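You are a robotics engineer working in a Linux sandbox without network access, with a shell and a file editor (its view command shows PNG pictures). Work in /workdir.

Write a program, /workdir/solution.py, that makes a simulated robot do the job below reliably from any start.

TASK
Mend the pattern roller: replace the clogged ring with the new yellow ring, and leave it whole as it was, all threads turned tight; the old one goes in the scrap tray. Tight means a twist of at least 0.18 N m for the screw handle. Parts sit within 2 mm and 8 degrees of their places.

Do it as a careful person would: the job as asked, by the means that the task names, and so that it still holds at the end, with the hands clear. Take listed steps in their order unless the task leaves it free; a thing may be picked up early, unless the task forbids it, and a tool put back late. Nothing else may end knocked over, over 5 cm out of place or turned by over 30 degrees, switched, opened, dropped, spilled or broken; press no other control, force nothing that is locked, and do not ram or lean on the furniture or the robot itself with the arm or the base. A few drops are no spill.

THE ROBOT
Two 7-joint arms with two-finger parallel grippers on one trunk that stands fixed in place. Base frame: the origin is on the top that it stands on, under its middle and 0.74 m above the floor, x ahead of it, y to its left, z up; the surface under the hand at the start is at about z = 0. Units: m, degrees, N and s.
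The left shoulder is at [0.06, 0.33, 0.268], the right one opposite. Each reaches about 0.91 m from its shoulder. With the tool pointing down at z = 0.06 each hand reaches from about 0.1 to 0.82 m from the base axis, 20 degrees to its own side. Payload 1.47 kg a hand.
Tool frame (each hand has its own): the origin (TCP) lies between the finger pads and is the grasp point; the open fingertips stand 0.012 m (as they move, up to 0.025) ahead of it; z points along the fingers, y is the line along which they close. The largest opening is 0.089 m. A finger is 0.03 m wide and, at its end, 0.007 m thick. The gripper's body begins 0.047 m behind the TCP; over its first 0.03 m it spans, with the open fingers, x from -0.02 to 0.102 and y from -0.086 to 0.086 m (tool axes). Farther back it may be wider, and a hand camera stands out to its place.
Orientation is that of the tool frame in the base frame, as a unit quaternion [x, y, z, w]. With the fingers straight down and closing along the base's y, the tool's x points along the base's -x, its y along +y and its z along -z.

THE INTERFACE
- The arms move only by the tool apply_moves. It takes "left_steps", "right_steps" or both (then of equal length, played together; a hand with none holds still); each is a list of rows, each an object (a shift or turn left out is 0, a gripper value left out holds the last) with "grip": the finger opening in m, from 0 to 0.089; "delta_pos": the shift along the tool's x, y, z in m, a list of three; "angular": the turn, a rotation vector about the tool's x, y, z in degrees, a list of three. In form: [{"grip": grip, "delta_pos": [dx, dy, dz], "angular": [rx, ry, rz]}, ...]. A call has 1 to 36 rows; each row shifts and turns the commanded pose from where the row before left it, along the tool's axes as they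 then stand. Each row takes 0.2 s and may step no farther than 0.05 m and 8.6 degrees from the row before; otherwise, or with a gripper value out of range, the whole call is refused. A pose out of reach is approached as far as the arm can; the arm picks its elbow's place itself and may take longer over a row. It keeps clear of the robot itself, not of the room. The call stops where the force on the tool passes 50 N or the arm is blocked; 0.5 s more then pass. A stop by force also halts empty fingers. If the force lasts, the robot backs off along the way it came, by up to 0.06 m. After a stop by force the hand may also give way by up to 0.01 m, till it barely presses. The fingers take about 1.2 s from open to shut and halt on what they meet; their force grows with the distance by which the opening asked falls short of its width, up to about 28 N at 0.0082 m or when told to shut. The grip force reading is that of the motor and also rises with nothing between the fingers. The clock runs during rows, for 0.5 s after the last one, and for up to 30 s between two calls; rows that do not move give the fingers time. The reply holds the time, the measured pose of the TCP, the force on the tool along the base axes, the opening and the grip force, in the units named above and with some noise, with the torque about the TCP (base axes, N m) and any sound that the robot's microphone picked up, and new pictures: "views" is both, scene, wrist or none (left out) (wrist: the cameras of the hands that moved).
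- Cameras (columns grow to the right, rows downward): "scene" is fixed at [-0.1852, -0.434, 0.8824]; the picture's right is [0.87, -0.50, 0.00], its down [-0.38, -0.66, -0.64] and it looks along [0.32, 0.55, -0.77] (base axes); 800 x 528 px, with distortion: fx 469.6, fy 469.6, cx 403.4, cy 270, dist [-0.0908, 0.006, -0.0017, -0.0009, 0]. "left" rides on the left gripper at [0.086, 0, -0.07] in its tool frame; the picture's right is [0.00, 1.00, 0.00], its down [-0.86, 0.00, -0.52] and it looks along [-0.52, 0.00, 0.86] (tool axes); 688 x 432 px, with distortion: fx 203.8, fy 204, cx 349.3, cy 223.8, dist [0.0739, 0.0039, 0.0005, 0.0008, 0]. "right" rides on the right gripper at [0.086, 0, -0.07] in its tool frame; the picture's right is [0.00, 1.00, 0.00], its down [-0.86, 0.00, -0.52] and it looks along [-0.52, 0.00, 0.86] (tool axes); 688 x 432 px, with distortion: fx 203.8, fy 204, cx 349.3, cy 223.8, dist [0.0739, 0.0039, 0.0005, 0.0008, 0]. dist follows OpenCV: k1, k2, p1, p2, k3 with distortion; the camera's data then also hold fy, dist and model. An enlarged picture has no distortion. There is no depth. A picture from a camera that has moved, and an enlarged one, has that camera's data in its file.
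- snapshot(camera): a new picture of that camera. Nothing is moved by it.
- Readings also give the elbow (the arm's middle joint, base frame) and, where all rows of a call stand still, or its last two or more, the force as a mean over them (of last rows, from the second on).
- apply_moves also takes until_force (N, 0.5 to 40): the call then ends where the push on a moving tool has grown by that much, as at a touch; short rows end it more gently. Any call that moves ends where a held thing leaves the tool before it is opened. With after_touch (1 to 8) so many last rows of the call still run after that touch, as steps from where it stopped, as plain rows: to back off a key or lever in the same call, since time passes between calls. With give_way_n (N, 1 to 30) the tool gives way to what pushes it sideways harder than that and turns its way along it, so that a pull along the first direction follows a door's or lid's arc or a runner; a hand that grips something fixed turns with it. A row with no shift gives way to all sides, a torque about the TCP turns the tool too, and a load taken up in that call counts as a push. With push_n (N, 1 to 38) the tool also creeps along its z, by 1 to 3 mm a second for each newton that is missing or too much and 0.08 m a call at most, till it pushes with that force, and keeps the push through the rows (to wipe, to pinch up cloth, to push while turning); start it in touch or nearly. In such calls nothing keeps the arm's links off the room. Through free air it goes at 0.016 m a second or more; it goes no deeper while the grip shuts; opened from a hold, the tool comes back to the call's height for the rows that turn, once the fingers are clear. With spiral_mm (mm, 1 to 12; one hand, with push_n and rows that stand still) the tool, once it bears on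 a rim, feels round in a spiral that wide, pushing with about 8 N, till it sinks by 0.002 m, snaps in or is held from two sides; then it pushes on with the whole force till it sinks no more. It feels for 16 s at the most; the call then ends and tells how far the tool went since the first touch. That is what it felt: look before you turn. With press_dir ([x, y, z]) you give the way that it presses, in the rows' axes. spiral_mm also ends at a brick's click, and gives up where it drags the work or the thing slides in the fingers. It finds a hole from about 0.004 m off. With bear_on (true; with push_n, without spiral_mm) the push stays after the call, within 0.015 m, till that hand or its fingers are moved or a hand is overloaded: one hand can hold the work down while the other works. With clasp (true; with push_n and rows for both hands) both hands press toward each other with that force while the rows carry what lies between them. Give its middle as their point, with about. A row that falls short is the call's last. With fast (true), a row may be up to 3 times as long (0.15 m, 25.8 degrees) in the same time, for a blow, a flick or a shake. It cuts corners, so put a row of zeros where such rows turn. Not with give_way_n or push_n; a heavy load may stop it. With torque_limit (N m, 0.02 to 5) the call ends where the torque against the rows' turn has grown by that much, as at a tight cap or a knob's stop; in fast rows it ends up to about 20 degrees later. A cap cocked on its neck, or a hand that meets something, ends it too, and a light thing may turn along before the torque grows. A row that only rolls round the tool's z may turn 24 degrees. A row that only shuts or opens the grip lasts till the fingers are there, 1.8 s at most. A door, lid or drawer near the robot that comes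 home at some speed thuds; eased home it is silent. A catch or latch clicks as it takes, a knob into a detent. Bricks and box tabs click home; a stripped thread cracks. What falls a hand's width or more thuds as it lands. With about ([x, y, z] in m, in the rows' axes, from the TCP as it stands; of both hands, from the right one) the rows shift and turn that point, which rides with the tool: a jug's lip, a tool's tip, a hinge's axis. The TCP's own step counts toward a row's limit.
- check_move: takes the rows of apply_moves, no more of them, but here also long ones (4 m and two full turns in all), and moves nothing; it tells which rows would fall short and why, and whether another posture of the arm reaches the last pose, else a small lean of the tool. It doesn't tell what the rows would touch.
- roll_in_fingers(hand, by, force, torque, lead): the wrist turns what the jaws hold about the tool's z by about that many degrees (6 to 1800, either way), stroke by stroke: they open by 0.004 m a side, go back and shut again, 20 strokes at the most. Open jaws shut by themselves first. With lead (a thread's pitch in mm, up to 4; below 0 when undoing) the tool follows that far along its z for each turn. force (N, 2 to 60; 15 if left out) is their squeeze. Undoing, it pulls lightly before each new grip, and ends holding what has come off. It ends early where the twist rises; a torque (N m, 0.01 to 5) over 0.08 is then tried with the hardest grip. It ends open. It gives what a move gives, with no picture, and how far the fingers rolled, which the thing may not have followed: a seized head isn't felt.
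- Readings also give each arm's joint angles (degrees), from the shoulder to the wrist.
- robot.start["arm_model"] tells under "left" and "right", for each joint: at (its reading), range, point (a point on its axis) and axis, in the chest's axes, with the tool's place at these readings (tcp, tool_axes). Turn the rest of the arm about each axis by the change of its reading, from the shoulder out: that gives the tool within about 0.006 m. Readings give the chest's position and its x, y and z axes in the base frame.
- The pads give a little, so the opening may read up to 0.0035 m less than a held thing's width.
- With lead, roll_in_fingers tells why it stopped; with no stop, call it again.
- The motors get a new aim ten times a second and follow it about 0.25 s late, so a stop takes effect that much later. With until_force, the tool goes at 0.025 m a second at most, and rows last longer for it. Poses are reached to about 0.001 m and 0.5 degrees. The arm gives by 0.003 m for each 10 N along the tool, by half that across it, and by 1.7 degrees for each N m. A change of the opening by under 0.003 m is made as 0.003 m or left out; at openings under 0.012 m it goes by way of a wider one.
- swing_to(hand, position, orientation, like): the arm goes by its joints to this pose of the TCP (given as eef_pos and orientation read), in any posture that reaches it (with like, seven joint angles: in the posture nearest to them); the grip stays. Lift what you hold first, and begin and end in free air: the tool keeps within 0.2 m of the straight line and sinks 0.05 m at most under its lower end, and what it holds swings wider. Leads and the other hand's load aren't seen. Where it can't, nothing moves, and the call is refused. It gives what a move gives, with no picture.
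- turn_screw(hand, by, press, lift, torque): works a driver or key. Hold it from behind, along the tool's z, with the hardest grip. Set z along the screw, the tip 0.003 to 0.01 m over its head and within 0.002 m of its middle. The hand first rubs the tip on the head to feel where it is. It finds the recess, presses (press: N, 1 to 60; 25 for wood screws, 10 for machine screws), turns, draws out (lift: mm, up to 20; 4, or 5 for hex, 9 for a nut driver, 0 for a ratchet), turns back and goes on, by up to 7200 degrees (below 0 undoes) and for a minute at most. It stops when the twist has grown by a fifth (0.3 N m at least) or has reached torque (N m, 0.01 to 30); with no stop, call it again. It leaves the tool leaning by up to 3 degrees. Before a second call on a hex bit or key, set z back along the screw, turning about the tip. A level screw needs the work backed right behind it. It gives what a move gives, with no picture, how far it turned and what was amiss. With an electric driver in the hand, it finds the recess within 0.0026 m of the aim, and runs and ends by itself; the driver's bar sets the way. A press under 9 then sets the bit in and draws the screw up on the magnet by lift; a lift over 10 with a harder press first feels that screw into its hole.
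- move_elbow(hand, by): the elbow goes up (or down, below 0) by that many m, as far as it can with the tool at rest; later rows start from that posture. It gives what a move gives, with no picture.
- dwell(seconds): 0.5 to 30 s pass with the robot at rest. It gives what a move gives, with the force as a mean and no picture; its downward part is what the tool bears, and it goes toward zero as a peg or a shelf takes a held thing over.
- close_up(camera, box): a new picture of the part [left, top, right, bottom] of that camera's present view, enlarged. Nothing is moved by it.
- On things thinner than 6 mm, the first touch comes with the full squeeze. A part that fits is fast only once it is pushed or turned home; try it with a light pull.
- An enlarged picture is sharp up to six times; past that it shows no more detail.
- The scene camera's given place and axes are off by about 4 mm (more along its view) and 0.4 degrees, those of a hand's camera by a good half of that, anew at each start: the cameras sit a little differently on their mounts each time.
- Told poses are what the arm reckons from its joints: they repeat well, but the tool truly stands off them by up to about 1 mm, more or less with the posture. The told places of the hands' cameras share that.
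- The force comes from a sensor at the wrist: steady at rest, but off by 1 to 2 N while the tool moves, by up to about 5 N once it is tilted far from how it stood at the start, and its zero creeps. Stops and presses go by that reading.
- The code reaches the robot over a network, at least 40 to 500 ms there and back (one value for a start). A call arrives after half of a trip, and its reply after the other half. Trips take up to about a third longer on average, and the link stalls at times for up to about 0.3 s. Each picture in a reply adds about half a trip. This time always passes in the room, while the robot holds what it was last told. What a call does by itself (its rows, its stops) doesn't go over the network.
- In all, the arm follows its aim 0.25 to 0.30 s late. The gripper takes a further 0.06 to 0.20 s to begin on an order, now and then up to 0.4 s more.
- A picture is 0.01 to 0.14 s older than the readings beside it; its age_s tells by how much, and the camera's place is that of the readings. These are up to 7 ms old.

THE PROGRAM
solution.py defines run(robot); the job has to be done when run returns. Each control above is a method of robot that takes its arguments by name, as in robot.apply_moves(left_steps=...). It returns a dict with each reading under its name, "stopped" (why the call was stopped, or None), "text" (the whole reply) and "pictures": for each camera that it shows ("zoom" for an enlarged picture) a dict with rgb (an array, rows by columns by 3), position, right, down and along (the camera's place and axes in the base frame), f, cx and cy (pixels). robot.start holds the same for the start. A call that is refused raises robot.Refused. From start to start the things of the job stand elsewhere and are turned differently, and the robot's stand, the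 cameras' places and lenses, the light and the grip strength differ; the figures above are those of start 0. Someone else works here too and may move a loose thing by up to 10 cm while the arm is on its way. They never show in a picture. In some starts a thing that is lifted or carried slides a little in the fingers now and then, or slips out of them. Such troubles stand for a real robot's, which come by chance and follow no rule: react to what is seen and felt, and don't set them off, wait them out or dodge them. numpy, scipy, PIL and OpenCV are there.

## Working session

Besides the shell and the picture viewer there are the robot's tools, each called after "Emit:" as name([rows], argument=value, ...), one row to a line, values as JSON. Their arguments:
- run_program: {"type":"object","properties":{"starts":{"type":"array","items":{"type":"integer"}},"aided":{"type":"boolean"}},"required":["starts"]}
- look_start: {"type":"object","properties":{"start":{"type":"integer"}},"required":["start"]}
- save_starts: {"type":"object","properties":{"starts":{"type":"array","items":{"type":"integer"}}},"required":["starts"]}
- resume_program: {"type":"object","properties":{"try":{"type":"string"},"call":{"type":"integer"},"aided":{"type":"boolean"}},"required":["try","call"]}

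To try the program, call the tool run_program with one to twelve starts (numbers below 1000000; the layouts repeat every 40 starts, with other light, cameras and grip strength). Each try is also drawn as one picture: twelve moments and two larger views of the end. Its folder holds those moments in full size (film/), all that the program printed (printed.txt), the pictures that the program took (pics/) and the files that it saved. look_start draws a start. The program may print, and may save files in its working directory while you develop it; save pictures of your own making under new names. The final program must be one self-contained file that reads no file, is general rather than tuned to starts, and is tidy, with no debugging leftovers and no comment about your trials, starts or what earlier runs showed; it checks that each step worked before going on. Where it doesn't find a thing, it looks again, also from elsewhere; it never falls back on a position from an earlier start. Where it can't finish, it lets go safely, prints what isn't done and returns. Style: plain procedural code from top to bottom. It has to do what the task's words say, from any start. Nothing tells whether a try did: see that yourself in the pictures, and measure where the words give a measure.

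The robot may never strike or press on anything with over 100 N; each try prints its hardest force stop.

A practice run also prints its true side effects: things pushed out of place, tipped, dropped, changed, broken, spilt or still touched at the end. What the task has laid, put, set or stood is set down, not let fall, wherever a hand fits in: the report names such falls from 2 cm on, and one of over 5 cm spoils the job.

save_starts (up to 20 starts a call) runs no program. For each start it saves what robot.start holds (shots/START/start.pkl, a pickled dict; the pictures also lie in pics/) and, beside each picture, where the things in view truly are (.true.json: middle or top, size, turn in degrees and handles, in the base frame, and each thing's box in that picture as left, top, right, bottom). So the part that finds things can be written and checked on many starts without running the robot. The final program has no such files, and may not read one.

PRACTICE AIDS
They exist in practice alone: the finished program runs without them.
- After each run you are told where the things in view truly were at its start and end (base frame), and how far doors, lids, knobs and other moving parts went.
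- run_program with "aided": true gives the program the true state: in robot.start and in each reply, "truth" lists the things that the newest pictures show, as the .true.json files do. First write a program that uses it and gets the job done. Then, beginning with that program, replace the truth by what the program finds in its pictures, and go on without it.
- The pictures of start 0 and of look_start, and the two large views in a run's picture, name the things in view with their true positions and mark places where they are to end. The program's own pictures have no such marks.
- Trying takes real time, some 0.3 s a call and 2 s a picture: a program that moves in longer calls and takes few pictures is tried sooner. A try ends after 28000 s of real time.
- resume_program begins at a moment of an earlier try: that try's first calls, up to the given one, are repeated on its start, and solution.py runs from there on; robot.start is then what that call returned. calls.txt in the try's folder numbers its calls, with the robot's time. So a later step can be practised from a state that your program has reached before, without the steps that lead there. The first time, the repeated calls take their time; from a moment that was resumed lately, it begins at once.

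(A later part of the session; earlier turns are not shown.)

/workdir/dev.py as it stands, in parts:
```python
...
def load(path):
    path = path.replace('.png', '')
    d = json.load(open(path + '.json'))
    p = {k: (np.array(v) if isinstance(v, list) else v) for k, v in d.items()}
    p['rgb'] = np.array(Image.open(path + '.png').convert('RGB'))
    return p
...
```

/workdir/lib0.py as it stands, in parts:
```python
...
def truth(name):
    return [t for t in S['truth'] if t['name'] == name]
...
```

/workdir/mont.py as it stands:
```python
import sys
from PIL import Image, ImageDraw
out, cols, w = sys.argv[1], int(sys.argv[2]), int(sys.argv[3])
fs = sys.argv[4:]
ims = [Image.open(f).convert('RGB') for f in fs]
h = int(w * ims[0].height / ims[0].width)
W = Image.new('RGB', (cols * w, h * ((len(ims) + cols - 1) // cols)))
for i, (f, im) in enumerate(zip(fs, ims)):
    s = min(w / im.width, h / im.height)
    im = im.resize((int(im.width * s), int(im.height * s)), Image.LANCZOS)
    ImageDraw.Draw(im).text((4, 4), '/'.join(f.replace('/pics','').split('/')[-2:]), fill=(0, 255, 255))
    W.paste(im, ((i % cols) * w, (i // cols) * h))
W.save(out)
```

Emit:
run_program(starts=[3,5,6,10,14,18,21,23,31,33,38,11], aided=true)

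```text
start 3: the program ran to its end; ended at 24 s after 11 calls; force stops 0; side effects: none; picture: runs/012_start3/film.png
truly, at the start (base frame, m): green ring middle [0.08, 0.09, 0.071], turned -90.0 degrees; yellow ring middle [0.149, -0.03, 0.009], turned -127.0 degrees; blue ring middle [0.08, 0.09, 0.125], turned -90.0 degrees; red ring middle [0.08, 0.09, 0.152], turned -90.0 degrees; screw handle middle [0.08, 0.09, 0.188], turned -90.0 degrees; clogged ring middle [0.08, 0.09, 0.098], turned -90.0 degrees; scrap top [0.081, -0.144, 0.004], turned 99.0 degrees; pattern roller leaflet middle [0.321, 0.026, 0.133], turned -83.0 degrees
truly, at the end (base frame, m): green ring middle [0.08, 0.09, 0.071], turned -90.0 degrees; yellow ring middle [0.149, -0.03, 0.009], turned -127.0 degrees; blue ring middle [0.08, 0.09, 0.125], turned -90.0 degrees; red ring middle [0.08, 0.09, 0.152], turned -90.0 degrees; screw handle middle [0.08, 0.09, 0.188], turned -90.0 degrees; clogged ring middle [0.08, 0.09, 0.098], turned -90.0 degrees; scrap top [0.081, -0.144, 0.004], turned 99.0 degrees; pattern roller leaflet middle [0.321, 0.026, 0.133], turned -83.0 degrees; jumbo hangtag middle [0.075, 0.87, 0.017], turned -90.0 degrees; oblong tile middle [0.1, 0.72, 0.006], turned -55.0 degrees; hangtag leaflet middle [0.389, 0.87, 0.133], turned -90.0 degrees; round tile middle [0.02, 0.72, 0.006], turned -90.0 degrees; scrap tray middle [0.081, -0.144, 0.011], turned 99.0 degrees; square tile middle [0.02, 0.65, 0.006], turned -65.0 degrees

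start 5: the program ran to its end; ended at 25 s after 11 calls; force stops 0; side effects: none; picture: runs/012_start5/film.png
truly, at the start (base frame, m): green ring middle [0.07, -0.14, 0.071], turned 90.0 degrees; yellow ring middle [0.15, -0.034, 0.009], turned -21.0 degrees; blue ring middle [0.07, -0.14, 0.125], turned 90.0 degrees; red ring middle [0.07, -0.14, 0.152], turned 90.0 degrees; screw handle middle [0.07, -0.14, 0.188], turned 90.0 degrees; clogged ring middle [0.07, -0.14, 0.098], turned 90.0 degrees; scrap top [0.12, 0.16, 0.004], turned 90.0 degrees
truly, at the end (base frame, m): green ring middle [0.07, -0.14, 0.071], turned 90.0 degrees; yellow ring middle [0.15, -0.034, 0.009], turned -21.0 degrees; blue ring middle [0.07, -0.14, 0.125], turned 90.0 degrees; red ring middle [0.07, -0.14, 0.152], turned 90.0 degrees; screw handle middle [0.07, -0.14, 0.188], turned 90.0 degrees; clogged ring middle [0.07, -0.14, 0.098], turned 90.0 degrees; scrap top [0.12, 0.16, 0.004], turned 90.0 degrees; back cover middle [0.07, 0.75, 0.045], turned 90.0 degrees; spacer strip middle [0.195, 0.625, 0.017], turned 90.0 degrees; yellow page middle [0.03, 0.615, 0.018], turned 90.0 degrees; spacer strip middle [0.195, 0.575, 0.017], turned 90.0 degrees
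-0.12 (np.float64(0.1342204902390093), np.float64(0.5842995316732721))
-0.04 (np.float64(0.1811365783048802), np.float64(0.5842995316732721))
0.04 (np.float64(0.2341396805327965), np.float64(0.7337339614178172))
0.12 (np.float64(0.2850959312231587), np.float64(1.0626479393370476))

start 6: the program ran to its end; ended at 20 s after 11 calls; force stops 0; side effects: none; picture: runs/012_start6/film.png
truly, at the start (base frame, m): green ring middle [0.13, 0.14, 0.071], turned -90.0 degrees; yellow ring middle [0.015, 0.148, 0.009], turned 92.0 degrees; blue ring middle [0.13, 0.14, 0.125], turned -90.0 degrees; red ring middle [0.13, 0.14, 0.152], turned -90.0 degrees; screw handle middle [0.13, 0.14, 0.188], turned -90.0 degrees; clogged ring middle [0.13, 0.14, 0.098], turned -90.0 degrees; scrap top [0.08, -0.16, 0.004], turned -90.0 degrees; pattern roller leaflet middle [0.428, 0.185, 0.133], turned -84.0 degrees; arched tile middle [0.15, 0.7, 0.006], turned -110.0 degrees; oblong tile middle [0.15, 0.77, 0.006], turned -55.0 degrees; triangular tile middle [0.152, 0.631, 0.006], turned -70.0 degrees; square tile middle [0.07, 0.7, 0.006], turned -65.0 degrees; round tile middle [0.07, 0.77, 0.006], turned -90.0 degrees; oval tile middle [0.07, 0.63, 0.006], turned -120.0 degrees
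truly, at the end (base frame, m): green ring middle [0.13, 0.14, 0.071], turned -90.0 degrees; yellow ring middle [0.015, 0.148, 0.009], turned 92.0 degrees; blue ring middle [0.13, 0.14, 0.125], turned -90.0 degrees; red ring middle [0.13, 0.14, 0.152], turned -90.0 degrees; screw handle middle [0.13, 0.14, 0.188], turned -90.0 degrees; clogged ring middle [0.13, 0.14, 0.098], turned -90.0 degrees; scrap top [0.08, -0.16, 0.004], turned -90.0 degrees; roller spindle middle [0.13, 0.14, 0.091], turned -90.0 degrees; pattern roller leaflet middle [0.428, 0.185, 0.133], turned -84.0 degrees; oblong tile middle [0.15, 0.77, 0.006], turned -55.0 degrees; round tile middle [0.07, 0.77, 0.006], turned -90.0 degrees; arched tile middle [0.15, 0.7, 0.006], turned -110.0 degrees; jumbo hangtag middle [0.125, 0.92, 0.017], turned -90.0 degrees; square tile middle [0.07, 0.7, 0.006], turned -65.0 degrees; triangular tile middle [0.152, 0.631, 0.006], turned -70.0 degrees; oval tile middle [0.07, 0.63, 0.006], turned -120.0 degrees

start 10: the program ran to its end; ended at 21 s after 11 calls; force stops 0; side effects: none; picture: runs/012_start10/film.png
truly, at the start (base frame, m): yellow ring middle [0.184, -0.015, 0.009], turned 117.0 degrees; spacer middle [0.08, 0.09, 0.111], turned -90.0 degrees; blue ring middle [0.08, 0.09, 0.125], turned -90.0 degrees; spacer middle [0.08, 0.09, 0.138], turned -90.0 degrees; red ring middle [0.08, 0.09, 0.152], turned -90.0 degrees; screw handle middle [0.08, 0.09, 0.188], turned -90.0 degrees; clogged ring middle [0.08, 0.09, 0.098], turned -90.0 degrees; scrap top [0.136, -0.119, 0.004], turned 180.0 degrees; pattern roller leaflet middle [0.378, 0.077, 0.133], turned -89.0 degrees
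truly, at the end (base frame, m): yellow ring middle [0.184, -0.015, 0.009], turned 117.0 degrees; spacer middle [0.08, 0.09, 0.111], turned -90.0 degrees; blue ring middle [0.08, 0.09, 0.125], turned -90.0 degrees; spacer middle [0.08, 0.09, 0.138], turned -90.0 degrees; red ring middle [0.08, 0.09, 0.152], turned -90.0 degrees; screw handle middle [0.08, 0.09, 0.188], turned -90.0 degrees; clogged ring middle [0.08, 0.09, 0.098], turned -90.0 degrees; scrap top [0.136, -0.119, 0.004], turned 180.0 degrees; pattern roller leaflet middle [0.378, 0.077, 0.133], turned -89.0 degrees; jumbo hangtag middle [0.075, 0.87, 0.017], turned -90.0 degrees; oblong tile middle [0.1, 0.72, 0.006], turned -55.0 degrees; hangtag leaflet middle [0.389, 0.87, 0.133], turned -90.0 degrees; scrap tray middle [0.136, -0.119, 0.011], turned 180.0 degrees; round tile middle [0.02, 0.72, 0.006], turned -90.0 degrees; arched tile middle [0.1, 0.65, 0.006], turned -110.0 degrees; square tile middle [0.02, 0.65, 0.006], turned -65.0 degrees

start 14: the program ran to its end; ended at 21 s after 11 calls; force stops 0; side effects: none; picture: runs/012_start14/film.png
truly, at the start (base frame, m): green ring middle [0.18, 0.09, 0.071], turned -90.0 degrees; yellow ring middle [0.091, -0.133, 0.009], turned -8.0 degrees; blue ring middle [0.18, 0.09, 0.125], turned -90.0 degrees; red ring middle [0.18, 0.09, 0.152], turned -90.0 degrees; screw handle middle [0.18, 0.09, 0.188], turned -90.0 degrees; clogged ring middle [0.18, 0.09, 0.098], turned -90.0 degrees; scrap top [0.215, -0.162, 0.004], turned 20.0 degrees; pattern roller leaflet middle [0.49, 0.114, 0.133], turned -94.0 degrees; scrap tray middle [0.215, -0.162, 0.011], turned 20.0 degrees; roller spindle middle [0.18, 0.09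, 0.091], turned -90.0 degrees
truly, at the end (base frame, m): green ring middle [0.18, 0.09, 0.071], turned -90.0 degrees; yellow ring middle [0.091, -0.133, 0.009], turned -8.0 degrees; blue ring middle [0.18, 0.09, 0.125], turned -90.0 degrees; red ring middle [0.18, 0.09, 0.152], turned -90.0 degrees; screw handle middle [0.18, 0.09, 0.188], turned -90.0 degrees; clogged ring middle [0.18, 0.09, 0.098], turned -90.0 degrees; scrap top [0.215, -0.162, 0.004], turned 20.0 degrees; jumbo hangtag middle [0.175, 0.87, 0.017], turned -90.0 degrees; round tile middle [0.12, 0.72, 0.006], turned -90.0 degrees; oblong tile middle [0.2, 0.72, 0.006], turned -55.0 degrees; pattern roller leaflet middle [0.49, 0.114, 0.133], turned -94.0 degrees; square tile middle [0.12, 0.65, 0.006], turned -65.0 degrees; arched tile middle [0.2, 0.65, 0.006], turned -110.0 degrees; scrap tray middle [0.215, -0.162, 0.011], turned 20.0 degrees; oval tile middle [0.12, 0.58, 0.006], turned -120.0 degrees; triangular tile middle [0.202, 0.581, 0.006], turned -70.0 degrees

start 18: the program ran to its end; ended at 22 s after 11 calls; force stops 0; side effects: none; picture: runs/012_start18/film.png
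truly, at the start (base frame, m): green ring middle [0.18, 0.09, 0.071], turned -90.0 degrees; spacer middle [0.18, 0.09, 0.084], turned -90.0 degrees; yellow ring middle [0.011, 0.101, 0.009], turned 66.0 degrees; spacer middle [0.18, 0.09, 0.111], turned -90.0 degrees; blue ring middle [0.18, 0.09, 0.125], turned -90.0 degrees; spacer middle [0.18, 0.09, 0.138], turned -90.0 degrees; red ring middle [0.18, 0.09, 0.152], turned -90.0 degrees; screw handle middle [0.18, 0.09, 0.188], turned -90.0 degrees; clogged ring middle [0.18, 0.09, 0.098], turned -90.0 degrees; scrap top [0.209, -0.021, 0.004], turned 8.0 degrees; pattern roller leaflet middle [0.466, 0.022, 0.133], turned -91.0 degrees; triangular tile middle [0.202, 0.581, 0.006], turned -70.0 degrees; roller spindle middle [0.18, 0.09, 0.091], turned -90.0 degrees; arched tile middle [0.2, 0.65, 0.006], turned -110.0 degrees; scrap tray middle [0.209, -0.021, 0.011], turned 8.0 degrees; oval tile middle [0.12, 0.58, 0.006], turned -120.0 degrees
truly, at the end (base frame, m): green ring middle [0.18, 0.09, 0.071], turned -90.0 degrees; spacer middle [0.18, 0.09, 0.084], turned -90.0 degrees; yellow ring middle [0.011, 0.101, 0.009], turned 66.0 degrees; spacer middle [0.18, 0.09, 0.111], turned -90.0 degrees; blue ring middle [0.18, 0.09, 0.125], turned -90.0 degrees; spacer middle [0.18, 0.09, 0.138], turned -90.0 degrees; red ring middle [0.18, 0.09, 0.152], turned -90.0 degrees; screw handle middle [0.18, 0.09, 0.188], turned -90.0 degrees; clogged ring middle [0.18, 0.09, 0.098], turned -90.0 degrees; scrap top [0.209, -0.021, 0.004], turned 8.0 degrees; roller spindle middle [0.18, 0.09, 0.091], turned -90.0 degrees; scrap tray middle [0.209, -0.021, 0.011], turned 8.0 degrees; jumbo hangtag middle [0.175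, 0.87, 0.017], turned -90.0 degrees; pattern roller leaflet middle [0.466, 0.022, 0.133], turned -91.0 degrees; round tile middle [0.12, 0.72, 0.006], turned -90.0 degrees; oblong tile middle [0.2, 0.72, 0.006], turned -55.0 degrees

start 21: the program ran to its end; ended at 18 s after 11 calls; force stops 0; side effects: none; picture: runs/012_start21/film.png
truly, at the start (base frame, m): green ring middle [0.18, 0.09, 0.071], turned -90.0 degrees; yellow ring middle [0.06, 0.115, 0.009], turned 105.0 degrees; blue ring middle [0.18, 0.09, 0.125], turned -90.0 degrees; red ring middle [0.18, 0.09, 0.152], turned -90.0 degrees; screw handle middle [0.18, 0.09, 0.188], turned -90.0 degrees; clogged ring middle [0.18, 0.09, 0.098], turned -90.0 degrees; scrap top [0.202, -0.155, 0.004], turned 102.0 degrees; pattern roller leaflet middle [0.484, 0.089, 0.133], turned -94.0 degrees; scrap tray middle [0.202, -0.155, 0.011], turned 102.0 degrees
truly, at the end (base frame, m): green ring middle [0.18, 0.09, 0.071], turned -90.0 degrees; yellow ring middle [0.06, 0.115, 0.009], turned 105.0 degrees; blue ring middle [0.18, 0.09, 0.125], turned -90.0 degrees; red ring middle [0.18, 0.09, 0.152], turned -90.0 degrees; screw handle middle [0.18, 0.09, 0.188], turned -90.0 degrees; clogged ring middle [0.18, 0.09, 0.098], turned -90.0 degrees; scrap top [0.202, -0.155, 0.004], turned 102.0 degrees; jumbo hangtag middle [0.175, 0.87, 0.017], turned -90.0 degrees; round tile middle [0.12, 0.72, 0.006], turned -90.0 degrees; pattern roller leaflet middle [0.484, 0.089, 0.133], turned -94.0 degrees; oblong tile middle [0.2, 0.72, 0.006], turned -55.0 degrees; square tile middle [0.12, 0.65, 0.006], turned -65.0 degrees; arched tile middle [0.2, 0.65, 0.006], turned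 -110.0 degrees; scrap tray middle [0.202, -0.155, 0.011], turned 102.0 degrees; oval tile middle [0.12, 0.58, 0.006], turned -120.0 degrees; triangular tile middle [0.202, 0.581, 0.006], turned -70.0 degrees

start 23: the program ran to its end; ended at 20 s after 11 calls; force stops 0; side effects: none; picture: runs/012_start23/film.png
truly, at the start (base frame, m): green ring middle [0.08, 0.09, 0.071], turned -90.0 degrees; yellow ring middle [0.146, -0.015, 0.009], turned -26.0 degrees; blue ring middle [0.08, 0.09, 0.125], turned -90.0 degrees; red ring middle [0.08, 0.09, 0.152], turned -90.0 degrees; screw handle middle [0.08, 0.09, 0.188], turned -90.0 degrees; clogged ring middle [0.08, 0.09, 0.098], turned -90.0 degrees; scrap top [0.108, -0.145, 0.004], turned 40.0 degrees; pattern roller leaflet middle [0.312, 0.154, 0.133], turned -91.0 degrees; green page middle [0.12, -0.485, 0.018], turned -90.0 degrees
truly, at the end (base frame, m): green ring middle [0.08, 0.09, 0.071], turned -90.0 degrees; yellow ring middle [0.146, -0.015, 0.009], turned -26.0 degrees; blue ring middle [0.08, 0.09, 0.125], turned -90.0 degrees; red ring middle [0.08, 0.09, 0.152], turned -90.0 degrees; screw handle middle [0.08, 0.09, 0.188], turned -90.0 degrees; clogged ring middle [0.08, 0.09, 0.098], turned -90.0 degrees; scrap top [0.108, -0.145, 0.004], turned 40.0 degrees; pattern roller leaflet middle [0.312, 0.154, 0.133], turned -91.0 degrees; jumbo hangtag middle [0.075, 0.87, 0.017], turned -90.0 degrees; oblong tile middle [0.1, 0.72, 0.006], turned -55.0 degrees; hangtag leaflet middle [0.389, 0.87, 0.133], turned -90.0 degrees; round tile middle [0.02, 0.72, 0.006], turned -90.0 degrees; arched tile middle [0.1, 0.65, 0.006], turned -110.0 degrees; scrap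 tray middle [0.108, -0.145, 0.011], turned 40.0 degrees; square tile middle [0.02, 0.65, 0.006], turned -65.0 degrees; triangular tile middle [0.102, 0.581, 0.006], turned -70.0 degrees

start 31: the program ran to its end; ended at 21 s after 11 calls; force stops 0; side effects: none; picture: runs/012_start31/film.png
truly, at the start (base frame, m): green ring middle [0.18, 0.09, 0.071], turned -90.0 degrees; spacer middle [0.18, 0.09, 0.084], turned -90.0 degrees; yellow ring middle [0.23, -0.036, 0.009], turned 21.0 degrees; spacer middle [0.18, 0.09, 0.111], turned -90.0 degrees; blue ring middle [0.18, 0.09, 0.125], turned -90.0 degrees; spacer middle [0.18, 0.09, 0.138], turned -90.0 degrees; red ring middle [0.18, 0.09, 0.152], turned -90.0 degrees; screw handle middle [0.18, 0.09, 0.188], turned -90.0 degrees; clogged ring middle [0.18, 0.09, 0.098], turned -90.0 degrees; scrap top [0.24, -0.157, 0.004], turned 145.0 degrees; pattern roller leaflet middle [0.463, 0.192, 0.133], turned -104.0 degrees
truly, at the end (base frame, m): green ring middle [0.18, 0.09, 0.071], turned -90.0 degrees; spacer middle [0.18, 0.09, 0.084], turned -90.0 degrees; yellow ring middle [0.23, -0.036, 0.009], turned 21.0 degrees; spacer middle [0.18, 0.09, 0.111], turned -90.0 degrees; blue ring middle [0.18, 0.09, 0.125], turned -90.0 degrees; spacer middle [0.18, 0.09, 0.138], turned -90.0 degrees; red ring middle [0.18, 0.09, 0.152], turned -90.0 degrees; screw handle middle [0.18, 0.09, 0.188], turned -90.0 degrees; clogged ring middle [0.18, 0.09, 0.098], turned -90.0 degrees; scrap top [0.24, -0.157, 0.004], turned 145.0 degrees; pattern roller leaflet middle [0.463, 0.192, 0.133], turned -104.0 degrees; jumbo hangtag middle [0.175, 0.87, 0.017], turned -90.0 degrees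; round tile middle [0.12, 0.72, 0.006], turned -90.0 degrees; oblong tile middle [0.2, 0.72, 0.006], turned -55.0 degrees; square tile middle [0.12, 0.65, 0.006], turned -65.0 degrees; arched tile middle [0.2, 0.65, 0.006], turned -110.0 degrees

start 33: the program ran to its end; ended at 26 s after 11 calls; force stops 0; side effects: none; picture: runs/012_start33/film.png
truly, at the start (base frame, m): green ring middle [0.18, 0.14, 0.071], turned -90.0 degrees; spacer middle [0.18, 0.14, 0.084], turned -90.0 degrees; yellow ring middle [0.029, 0.13, 0.009], turned -130.0 degrees; spacer middle [0.18, 0.14, 0.111], turned -90.0 degrees; blue ring middle [0.18, 0.14, 0.125], turned -90.0 degrees; red ring middle [0.18, 0.14, 0.152], turned -90.0 degrees; screw handle middle [0.18, 0.14, 0.188], turned -90.0 degrees; clogged ring middle [0.18, 0.14, 0.098], turned -90.0 degrees; scrap top [0.13, -0.16, 0.004], turned -90.0 degrees; pattern roller leaflet middle [0.426, 0.025, 0.133], turned -95.0 degrees; triangular tile middle [0.202, 0.631, 0.006], turned -70.0 degrees; roller spindle middle [0.18, 0.14, 0.091], turned -90.0 degrees; arched tile middle [0.2, 0.7, 0.006], turned -110.0 degrees; oval tile middle [0.12, 0.63, 0.006], turned -120.0 degrees; square tile middle [0.12, 0.7, 0.006], turned -65.0 degrees
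truly, at the end (base frame, m): green ring middle [0.18, 0.14, 0.071], turned -90.0 degrees; spacer middle [0.18, 0.14, 0.084], turned -90.0 degrees; yellow ring middle [0.029, 0.13, 0.009], turned -130.0 degrees; spacer middle [0.18, 0.14, 0.111], turned -90.0 degrees; blue ring middle [0.18, 0.14, 0.125], turned -90.0 degrees; red ring middle [0.18, 0.14, 0.152], turned -90.0 degrees; screw handle middle [0.18, 0.14, 0.188], turned -90.0 degrees; clogged ring middle [0.18, 0.14, 0.098], turned -90.0 degrees; scrap top [0.13, -0.16, 0.004], turned -90.0 degrees; roller spindle middle [0.18, 0.14, 0.091], turned -90.0 degrees; pattern roller leaflet middle [0.426, 0.025, 0.133], turned -95.0 degrees; round tile middle [0.12, 0.77, 0.006], turned -90.0 degrees; oblong tile middle [0.2, 0.77, 0.006], turned -55.0 degrees; square tile middle [0.12, 0.7, 0.006], turned -65.0 degrees; arched tile middle [0.2, 0.7, 0.006], turned -110.0 degrees; jumbo hangtag middle [0.175, 0.92, 0.017], turned -90.0 degrees

start 38: the program ran to its end; ended at 19 s after 11 calls; force stops 0; side effects: none; picture: runs/012_start38/film.png
truly, at the start (base frame, m): green ring middle [0.13, 0.14, 0.071], turned -90.0 degrees; yellow ring middle [0.197, 0.222, 0.009], turned 68.0 degrees; blue ring middle [0.13, 0.14, 0.125], turned -90.0 degrees; red ring middle [0.13, 0.14, 0.152], turned -90.0 degrees; screw handle middle [0.13, 0.14, 0.188], turned -90.0 degrees; clogged ring middle [0.13, 0.14, 0.098], turned -90.0 degrees; scrap top [0.08, -0.16, 0.004], turned -90.0 degrees; pattern roller leaflet middle [0.383, 0.064, 0.133], turned -92.0 degrees; roller spindle middle [0.13, 0.14, 0.091], turned -90.0 degrees
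truly, at the end (base frame, m): green ring middle [0.13, 0.14, 0.071], turned -90.0 degrees; yellow ring middle [0.197, 0.222, 0.009], turned 68.0 degrees; blue ring middle [0.13, 0.14, 0.125], turned -90.0 degrees; red ring middle [0.13, 0.14, 0.152], turned -90.0 degrees; screw handle middle [0.13, 0.14, 0.188], turned -90.0 degrees; clogged ring middle [0.13, 0.14, 0.098], turned -90.0 degrees; scrap top [0.08, -0.16, 0.004], turned -90.0 degrees; roller spindle middle [0.13, 0.14, 0.091], turned -90.0 degrees; pattern roller leaflet middle [0.383, 0.064, 0.133], turned -92.0 degrees; oblong tile middle [0.15, 0.77, 0.006], turned -55.0 degrees; round tile middle [0.07, 0.77, 0.006], turned -90.0 degrees; arched tile middle [0.15, 0.7, 0.006], turned -110.0 degrees; jumbo hangtag middle [0.125, 0.92, 0.017], turned -90.0 degrees; square tile middle [0.07, 0.7, 0.006], turned -65.0 degrees; triangular tile middle [0.152, 0.631, 0.006], turned -70.0 degrees; oval tile middle [0.07, 0.63, 0.006], turned -120.0 degrees

start 11: the program ran to its end; ended at 21 s after 11 calls; force stops 0; side effects: none; picture: runs/012_start11/film.png
truly, at the start (base frame, m): green ring middle [0.18, 0.14, 0.071], turned -90.0 degrees; yellow ring middle [0.188, -0.025, 0.009], turned 36.0 degrees; blue ring middle [0.18, 0.14, 0.125], turned -90.0 degrees; spacer middle [0.18, 0.14, 0.138], turned -90.0 degrees; red ring middle [0.18, 0.14, 0.152], turned -90.0 degrees; screw handle middle [0.18, 0.14, 0.188], turned -90.0 degrees; clogged ring middle [0.18, 0.14, 0.098], turned -90.0 degrees; scrap top [0.13, -0.16, 0.004], turned -90.0 degrees; pattern roller leaflet middle [0.433, 0.232, 0.133], turned -72.0 degrees; roller spindle middle [0.18, 0.14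, 0.091], turned -90.0 degrees; triangular tile middle [0.202, 0.631, 0.006], turned -70.0 degrees
truly, at the end (base frame, m): green ring middle [0.18, 0.14, 0.071], turned -90.0 degrees; yellow ring middle [0.188, -0.025, 0.009], turned 36.0 degrees; blue ring middle [0.18, 0.14, 0.125], turned -90.0 degrees; spacer middle [0.18, 0.14, 0.138], turned -90.0 degrees; red ring middle [0.18, 0.14, 0.152], turned -90.0 degrees; screw handle middle [0.18, 0.14, 0.188], turned -90.0 degrees; clogged ring middle [0.18, 0.14, 0.098], turned -90.0 degrees; scrap top [0.13, -0.16, 0.004], turned -90.0 degrees; roller spindle middle [0.18, 0.14, 0.091], turned -90.0 degrees; pattern roller leaflet middle [0.433, 0.232, 0.133], turned -72.0 degrees; round tile middle [0.12, 0.77, 0.006], turned -90.0 degrees; oblong tile middle [0.2, 0.77, 0.006], turned -55.0 degrees; square tile middle [0.12, 0.7, 0.006], turned -65.0 degrees; arched tile middle [0.2, 0.7, 0.006], turned -110.0 degrees; jumbo hangtag middle [0.175, 0.92, 0.017], turned -90.0 degrees; oval tile middle [0.12, 0.63, 0.006], turned -120.0 degrees
```

```bash
cd /workdir && cut -c1-260 runs/012_start5/calls.txt; python - <<'E'
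import pickle,numpy as np
for s in range(40):
    d=pickle.load(open(f'shots/{s}/start.pkl','rb'))
    print(s,d['right_eef_pos'],d['right_joint angles'],d['left_eef_pos'],d['left_joint angles'])
E
```

```text
1 5.5 s apply_moves
2 9.8 s swing_to
3 14.4 s apply_moves
4 16.6 s apply_moves
5 16.8 s snapshot
6 19.1 s apply_moves
7 19.4 s snapshot
8 21.6 s apply_moves
9 21.9 s snapshot
10 24.1 s apply_moves
11 24.5 s snapshot
0 [0.3186, 0.0324, 0.4176] [40.8, -3.9, 12.9, 89.9, 0.9, 93.9, -126.3] [0.3726, 0.4794, 0.3426] [-37.2, -25.9, 9.0, 122.6, 3.9, 83.2, 150.5]
1 [0.3916, 0.0097, 0.3783] [40.8, 0.2, 4.9, 92.0, 0.0, 87.7, -134.3] [0.3692, 0.5238, 0.324] [-47.9, -22.8, 12.8, 123.0, 5.0, 79.4, 143.1]
2 [0.3698, -0.1289, 0.3644] [56.5, -22.0, -18.5, 115.0, -6.9, 86.0, -140.2] [0.3235, 0.2207, 0.4193] [78.1, -43.7, -30.2, 114.3, -21.0, 104.3, -130.1]
3 [0.4619, -0.0316, 0.3305] [24.2, 4.3, 13.0, 95.2, -1.0, 80.6, -142.7] [0.48, 0.4629, 0.3268] [-51.1, -8.9, 30.8, 108.9, 4.7, 78.7, 158.5]
4 [0.3919, 0.0018, 0.3985] [40.7, 0.0, 4.3, 88.9, 0.0, 91.1, -135.0] [0.3778, 0.4732, 0.3426] [-47.9, -26.7, 18.1, 122.2, 8.1, 83.6, 147.5]
5 [0.3375, -0.4393, 0.4122] [-52.2, -34.6, 19.1, 115.2, 10.8, 97.8, 145.2] [0.3909, -0.0234, 0.3804] [42.0, 2.2, 5.0, 89.3, -0.2, 88.5, -132.9]
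6 [0.5002, 0.0079, 0.3312] [27.0, 16.1, 13.0, 80.0, -3.6, 84.3, -140.1] [0.1861, 0.7093, 0.4111] [-95.3, -13.9, 19.6, 100.4, 4.6, 92.9, 104.1]
7 [0.319, 0.0296, 0.3974] [49.6, -5.4, 4.3, 95.0, 0.4, 90.3, -126.1] [0.4167, 0.4875, 0.3196] [-57.2, -20.0, 28.1, 119.4, 9.4, 78.6, 147.6]
8 [0.3875, 0.0559, 0.32] [43.5, 5.3, 6.6, 95.6, -0.7, 79.1, -129.8] [0.336, 0.4177, 0.3908] [-51.0, -38.4, 20.8, 120.7, 12.5, 95.6, 146.4]
9 [0.3195, 0.0257, 0.4115] [49.3, -5.2, 4.3, 92.4, 0.4, 92.7, -126.4] [0.368, 0.5307, 0.3944] [-43.9, -20.2, 8.4, 109.5, 2.9, 90.5, 144.0]
10 [0.4623, 0.0213, 0.3185] [32.9, 11.1, 9.3, 88.6, -1.8, 80.4, -137.6] [0.457, 0.465, 0.3573] [-77.9, -18.8, 49.2, 107.2, 14.2, 85.5, 148.5]
11 [0.4626, 0.0127, 0.3501] [31.2, 10.7, 10.6, 83.9, -2.0, 85.5, -138.2] [0.3579, 0.4018, 0.3525] [-47.8, -37.2, 23.3, 126.0, 13.8, 88.9, 150.8]
12 [0.4623, 0.0178, 0.3573] [33.1, 11.6, 9.1, 81.5, -1.8, 87.0, -138.0] [0.3854, 0.5122, 0.3519] [-44.3, -20.8, 12.1, 116.8, 4.3, 83.6, 146.6]
13 [0.3847, -0.0753, 0.4018] [36.8, -11.1, 1.2, 100.1, 0.2, 90.9, -142.1] [0.3229, 0.2214, 0.3854] [65.5, -42.2, -25.6, 121.9, -17.0, 97.0, -136.2]
14 [0.3719, -0.1226, 0.3178] [56.7, -21.7, -19.1, 122.4, -7.1, 78.3, -139.6] [0.3496, 0.1771, 0.3637] [62.4, -32.6, -24.3, 121.2, -12.8, 89.0, -138.2]
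15 [0.4622, -0.02, 0.3777] [24.1, 7.3, 15.0, 83.7, -1.9, 89.2, -141.0] [0.371, 0.2766, 0.3586] [74.7, -47.5, -39.6, 122.2, -28.3, 97.0, -138.2]
16 [0.4637, 0.002, 0.3717] [28.7, 10.2, 12.3, 81.1, -2.2, 88.9, -139.0] [0.4217, 0.4595, 0.3568] [-57.0, -21.4, 29.9, 113.9, 10.6, 85.0, 150.2]
17 [0.3918, 0.0058, 0.3829] [40.8, -0.1, 4.5, 91.6, 0.0, 88.5, -134.6] [0.3493, 0.4932, 0.4074] [-57.5, -28.0, 19.4, 111.9, 9.0, 94.8, 140.5]
18 [0.3905, 0.0277, 0.3879] [39.7, 3.1, 7.9, 87.0, -0.4, 89.9, -132.4] [0.3805, 0.4491, 0.3251] [-58.2, -31.4, 28.6, 125.9, 14.6, 82.6, 144.9]
19 [0.3911, -0.0185, 0.4033] [39.3, -2.8, 3.8, 91.2, 0.2, 91.6, -137.0] [0.4505, 0.4103, 0.3174] [-25.2, -16.1, 11.8, 118.5, 3.4, 77.3, 165.3]
20 [0.3809, -0.0899, 0.3504] [46.3, -15.1, -8.1, 112.4, -2.1, 82.6, -141.3] [0.3894, 0.3256, 0.3759] [79.6, -52.2, -44.0, 115.9, -34.5, 104.1, -140.4]
21 [0.3192, -0.0277, 0.3819] [43.5, -14.6, 4.9, 106.8, 1.3, 87.8, -131.8] [0.3482, 0.3047, 0.4032] [64.4, -46.0, -32.6, 116.9, -23.4, 103.0, -145.1]
22 [0.3848, 0.0695, 0.3536] [48.0, 7.7, 3.2, 87.0, -0.5, 85.3, -128.8] [0.3847, 0.4496, 0.3195] [-56.3, -30.2, 27.8, 126.4, 13.8, 81.2, 146.0]
23 [0.3272, -0.3302, 0.3573] [59.0, -54.0, -32.3, 128.2, -26.0, 100.1, -146.0] [0.3825, 0.4371, 0.3757] [-46.4, -28.1, 20.3, 117.2, 9.4, 89.4, 151.5]
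24 [0.3907, 0.0369, 0.3341] [44.0, 2.9, 4.1, 96.1, -0.2, 81.0, -131.9] [0.4092, 0.5219, 0.3523] [-36.4, -15.4, 6.5, 112.4, 1.7, 83.0, 149.7]
25 [0.4012, -0.2303, 0.3359] [77.3, -37.5, -43.6, 121.1, -24.8, 88.1, -138.9] [0.3672, 0.1369, 0.4106] [66.7, -23.0, -25.6, 106.7, -9.7, 94.1, -137.8]
26 [0.3916, 0.013, 0.3907] [41.4, 1.2, 4.7, 88.8, -0.1, 90.0, -133.9] [0.3889, 0.4284, 0.3744] [-36.5, -26.3, 14.7, 117.0, 6.5, 88.6, 156.4]
27 [0.3883, -0.0522, 0.364] [35.2, -9.0, 4.5, 104.3, 0.7, 84.7, -140.3] [0.3867, 0.2544, 0.3718] [73.5, -39.9, -39.3, 117.5, -24.1, 94.8, -140.9]
28 [0.3834, 0.0778, 0.3824] [40.5, 10.2, 12.8, 79.3, -2.2, 90.6, -127.0] [0.3718, 0.5217, 0.3186] [-59.6, -24.2, 22.7, 123.6, 9.3, 79.1, 139.5]
29 [0.3579, -0.1587, 0.4193] [63.5, -26.0, -23.6, 107.7, -10.2, 96.3, -139.1] [0.3719, 0.1229, 0.416] [39.5, -17.6, -4.6, 103.8, -1.4, 93.8, -145.0]
30 [0.3766, -0.105, 0.3973] [52.2, -16.4, -13.7, 105.4, -3.8, 90.5, -141.0] [0.3747, 0.2715, 0.3795] [69.8, -41.8, -36.9, 118.0, -23.8, 97.0, -142.5]
31 [0.4871, -0.0871, 0.4048] [10.7, 5.4, 20.5, 81.7, -1.9, 93.3, -148.9] [0.3433, 0.188, 0.3832] [49.7, -31.5, -15.9, 119.0, -8.1, 91.6, -144.1]
32 [0.3713, -0.1235, 0.3635] [58.5, -21.4, -19.8, 114.5, -7.1, 85.8, -139.5] [0.3479, 0.1795, 0.3353] [61.3, -33.8, -24.5, 126.7, -13.4, 84.8, -138.2]
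33 [0.4624, 0.028, 0.3287] [35.5, 12.3, 7.1, 85.2, -1.5, 82.6, -137.2] [0.3586, 0.483, 0.3187] [-47.9, -29.4, 16.1, 128.2, 7.9, 80.3, 144.9]
34 [0.3179, -0.0451, 0.4012] [40.2, -16.5, 6.2, 105.3, 1.7, 91.2, -133.7] [0.4046, 0.2248, 0.3181] [54.4, -27.4, -29.7, 124.3, -13.4, 80.2, -150.1]
35 [0.3913, 0.0111, 0.4037] [40.4, 1.5, 5.6, 86.2, -0.1, 92.3, -134.1] [0.3011, 0.43, 0.3956] [-45.8, -41.5, 13.4, 123.1, 8.8, 97.5, 145.4]
36 [0.3911, -0.0174, 0.4091] [38.4, -2.3, 4.9, 89.7, 0.2, 92.6, -136.8] [0.3528, 0.2996, 0.3756] [56.0, -43.4, -30.3, 122.4, -20.4, 96.4, -149.3]
37 [0.3909, 0.0075, 0.41] [40.1, 1.4, 5.6, 85.3, -0.2, 93.4, -134.4] [0.3473, 0.4526, 0.41] [-50.0, -31.5, 17.6, 114.0, 9.1, 96.2, 146.0]
38 [0.3198, 0.0247, 0.3879] [46.6, -6.5, 6.6, 97.8, 0.7, 88.6, -126.8] [0.3509, 0.536, 0.4094] [-51.6, -21.9, 12.1, 108.1, 4.5, 93.4, 140.0]
39 [0.3272, -0.3297, 0.3567] [-46.0, -48.6, 26.8, 129.2, 19.9, 95.7, 154.6] [0.3224, 0.2226, 0.3798] [64.4, -42.7, -25.2, 123.3, -17.0, 96.0, -136.5]
```

View /workdir/runs/012_start5/film.png

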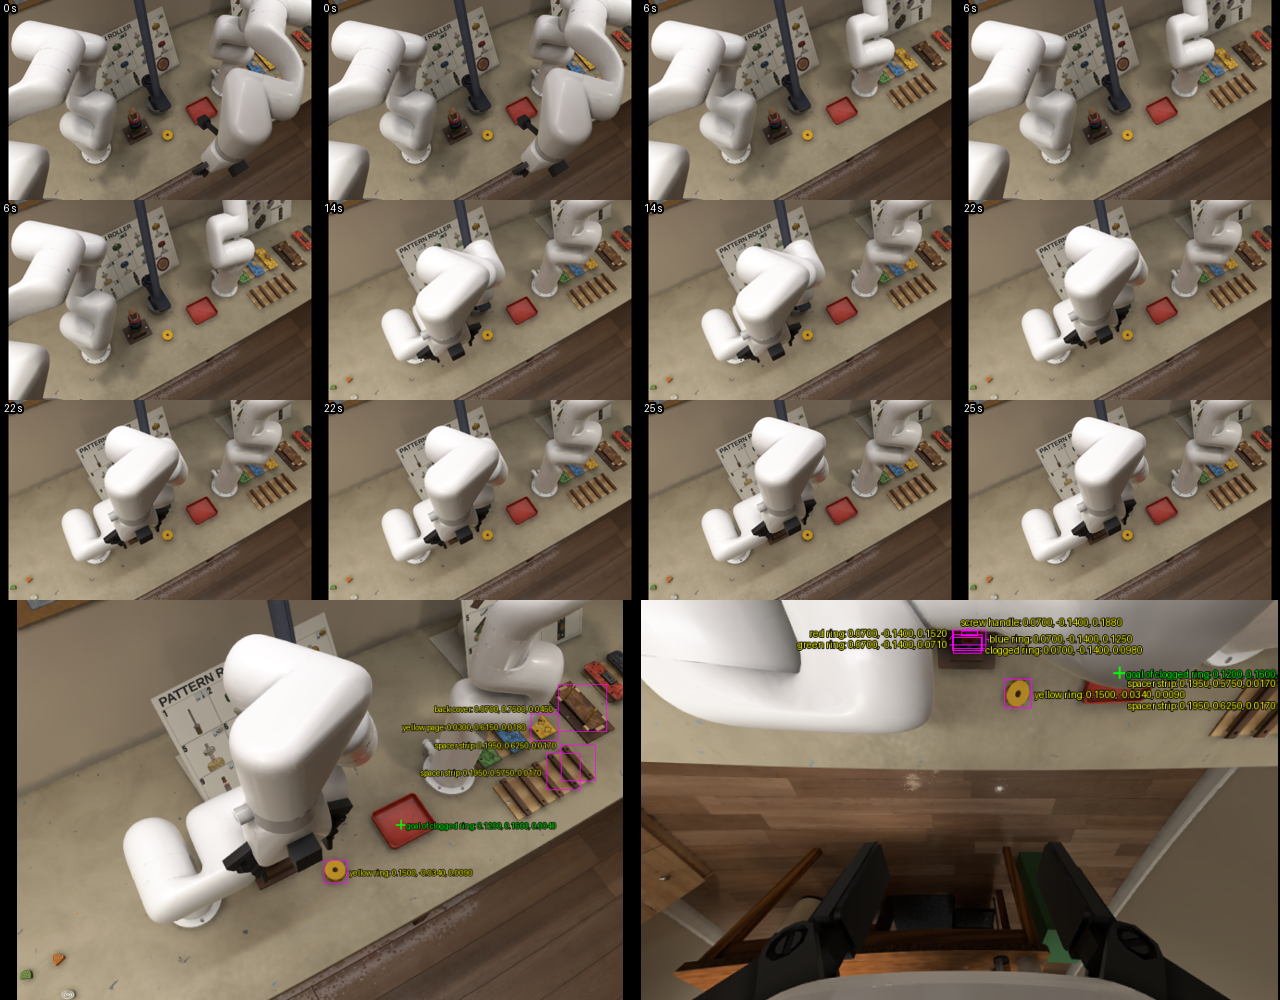

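```bash
cd /workdir && python - <<'E'
import pickle,json
d=pickle.load(open('shots/1/start.pkl','rb'))
print(d['arm_model']['right']['range'], list(d.keys()), d['pictures']['right'].keys())
for s in (3,6,23,33,11):
    T=json.load(open(f'runs/012_start{s}/truth.json'))
    print(s,[(n,t['centre'],t['size']) for n,t in T.items() if 'centre' in t and -0.75<t['centre'][1]<-0.3])
E
ls runs/012_start3/pics; python mont.py v/a.png 4 480 $(for s in 3 6 18 23 33 38; do ls runs/012_start$s/pics/0{05,07,09,11}_right.png; done)
```

```text
[[-175.0, 175.0], [-116.0, 118.0], [-175.0, 175.0], [-3.0, 181.0], [-175.0, 175.0], [-95.0, 178.0], [-175.0, 175.0]] ['stopped', 'text', 'clock', 'left_eef_pos', 'left_orientation', 'left_force', 'left_ft_torque', 'left_width', 'left_grip_force', 'left_joint angles', 'left_elbow', 'right_eef_pos', 'right_orientation', 'right_force', 'right_ft_torque', 'right_width', 'right_grip_force', 'right_joint angles', 'right_elbow', 'chest position', 'chest axes', 'pictures', 'arm_model'] dict_keys(['position', 'right', 'down', 'along', 'f', 'cx', 'cy', 'fy', 'dist', 'model', 'age_s', 'rgb'])
3 []
6 []
23 []
33 []
11 [('green page', [0.22, -0.435, 0.018], [0.056, 0.136, 0.008])]
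000_left.json
000_left.png
000_right.json
000_right.png
000_scene.json
000_scene.png
006_right.json
006_right.png
009_right.json
009_right.png
011_right.json
011_right.png
014_right.json
014_right.pngls: cannot access 'runs/012_start3/pics/005_right.png': No such file or directory
ls: cannot access 'runs/012_start3/pics/007_right.png': No such file or directory
ls: cannot access 'runs/012_start6/pics/005_right.png': No such file or directory
ls: cannot access 'runs/012_start6/pics/007_right.png': No such file or directory
ls: cannot access 'runs/012_start18/pics/005_right.png': No such file or directory
ls: cannot access 'runs/012_start18/pics/007_right.png': No such file or directory
ls: cannot access 'runs/012_start23/pics/005_right.png': No such file or directory
ls: cannot access 'runs/012_start23/pics/007_right.png': No such file or directory
ls: cannot access 'runs/012_start33/pics/005_right.png': No such file or directory
ls: cannot access 'runs/012_start33/pics/011_right.png': No such file or directory
ls: cannot access 'runs/012_start38/pics/005_right.png': No such file or directory
ls: cannot access 'runs/012_start38/pics/007_right.png': No such file or directory
```

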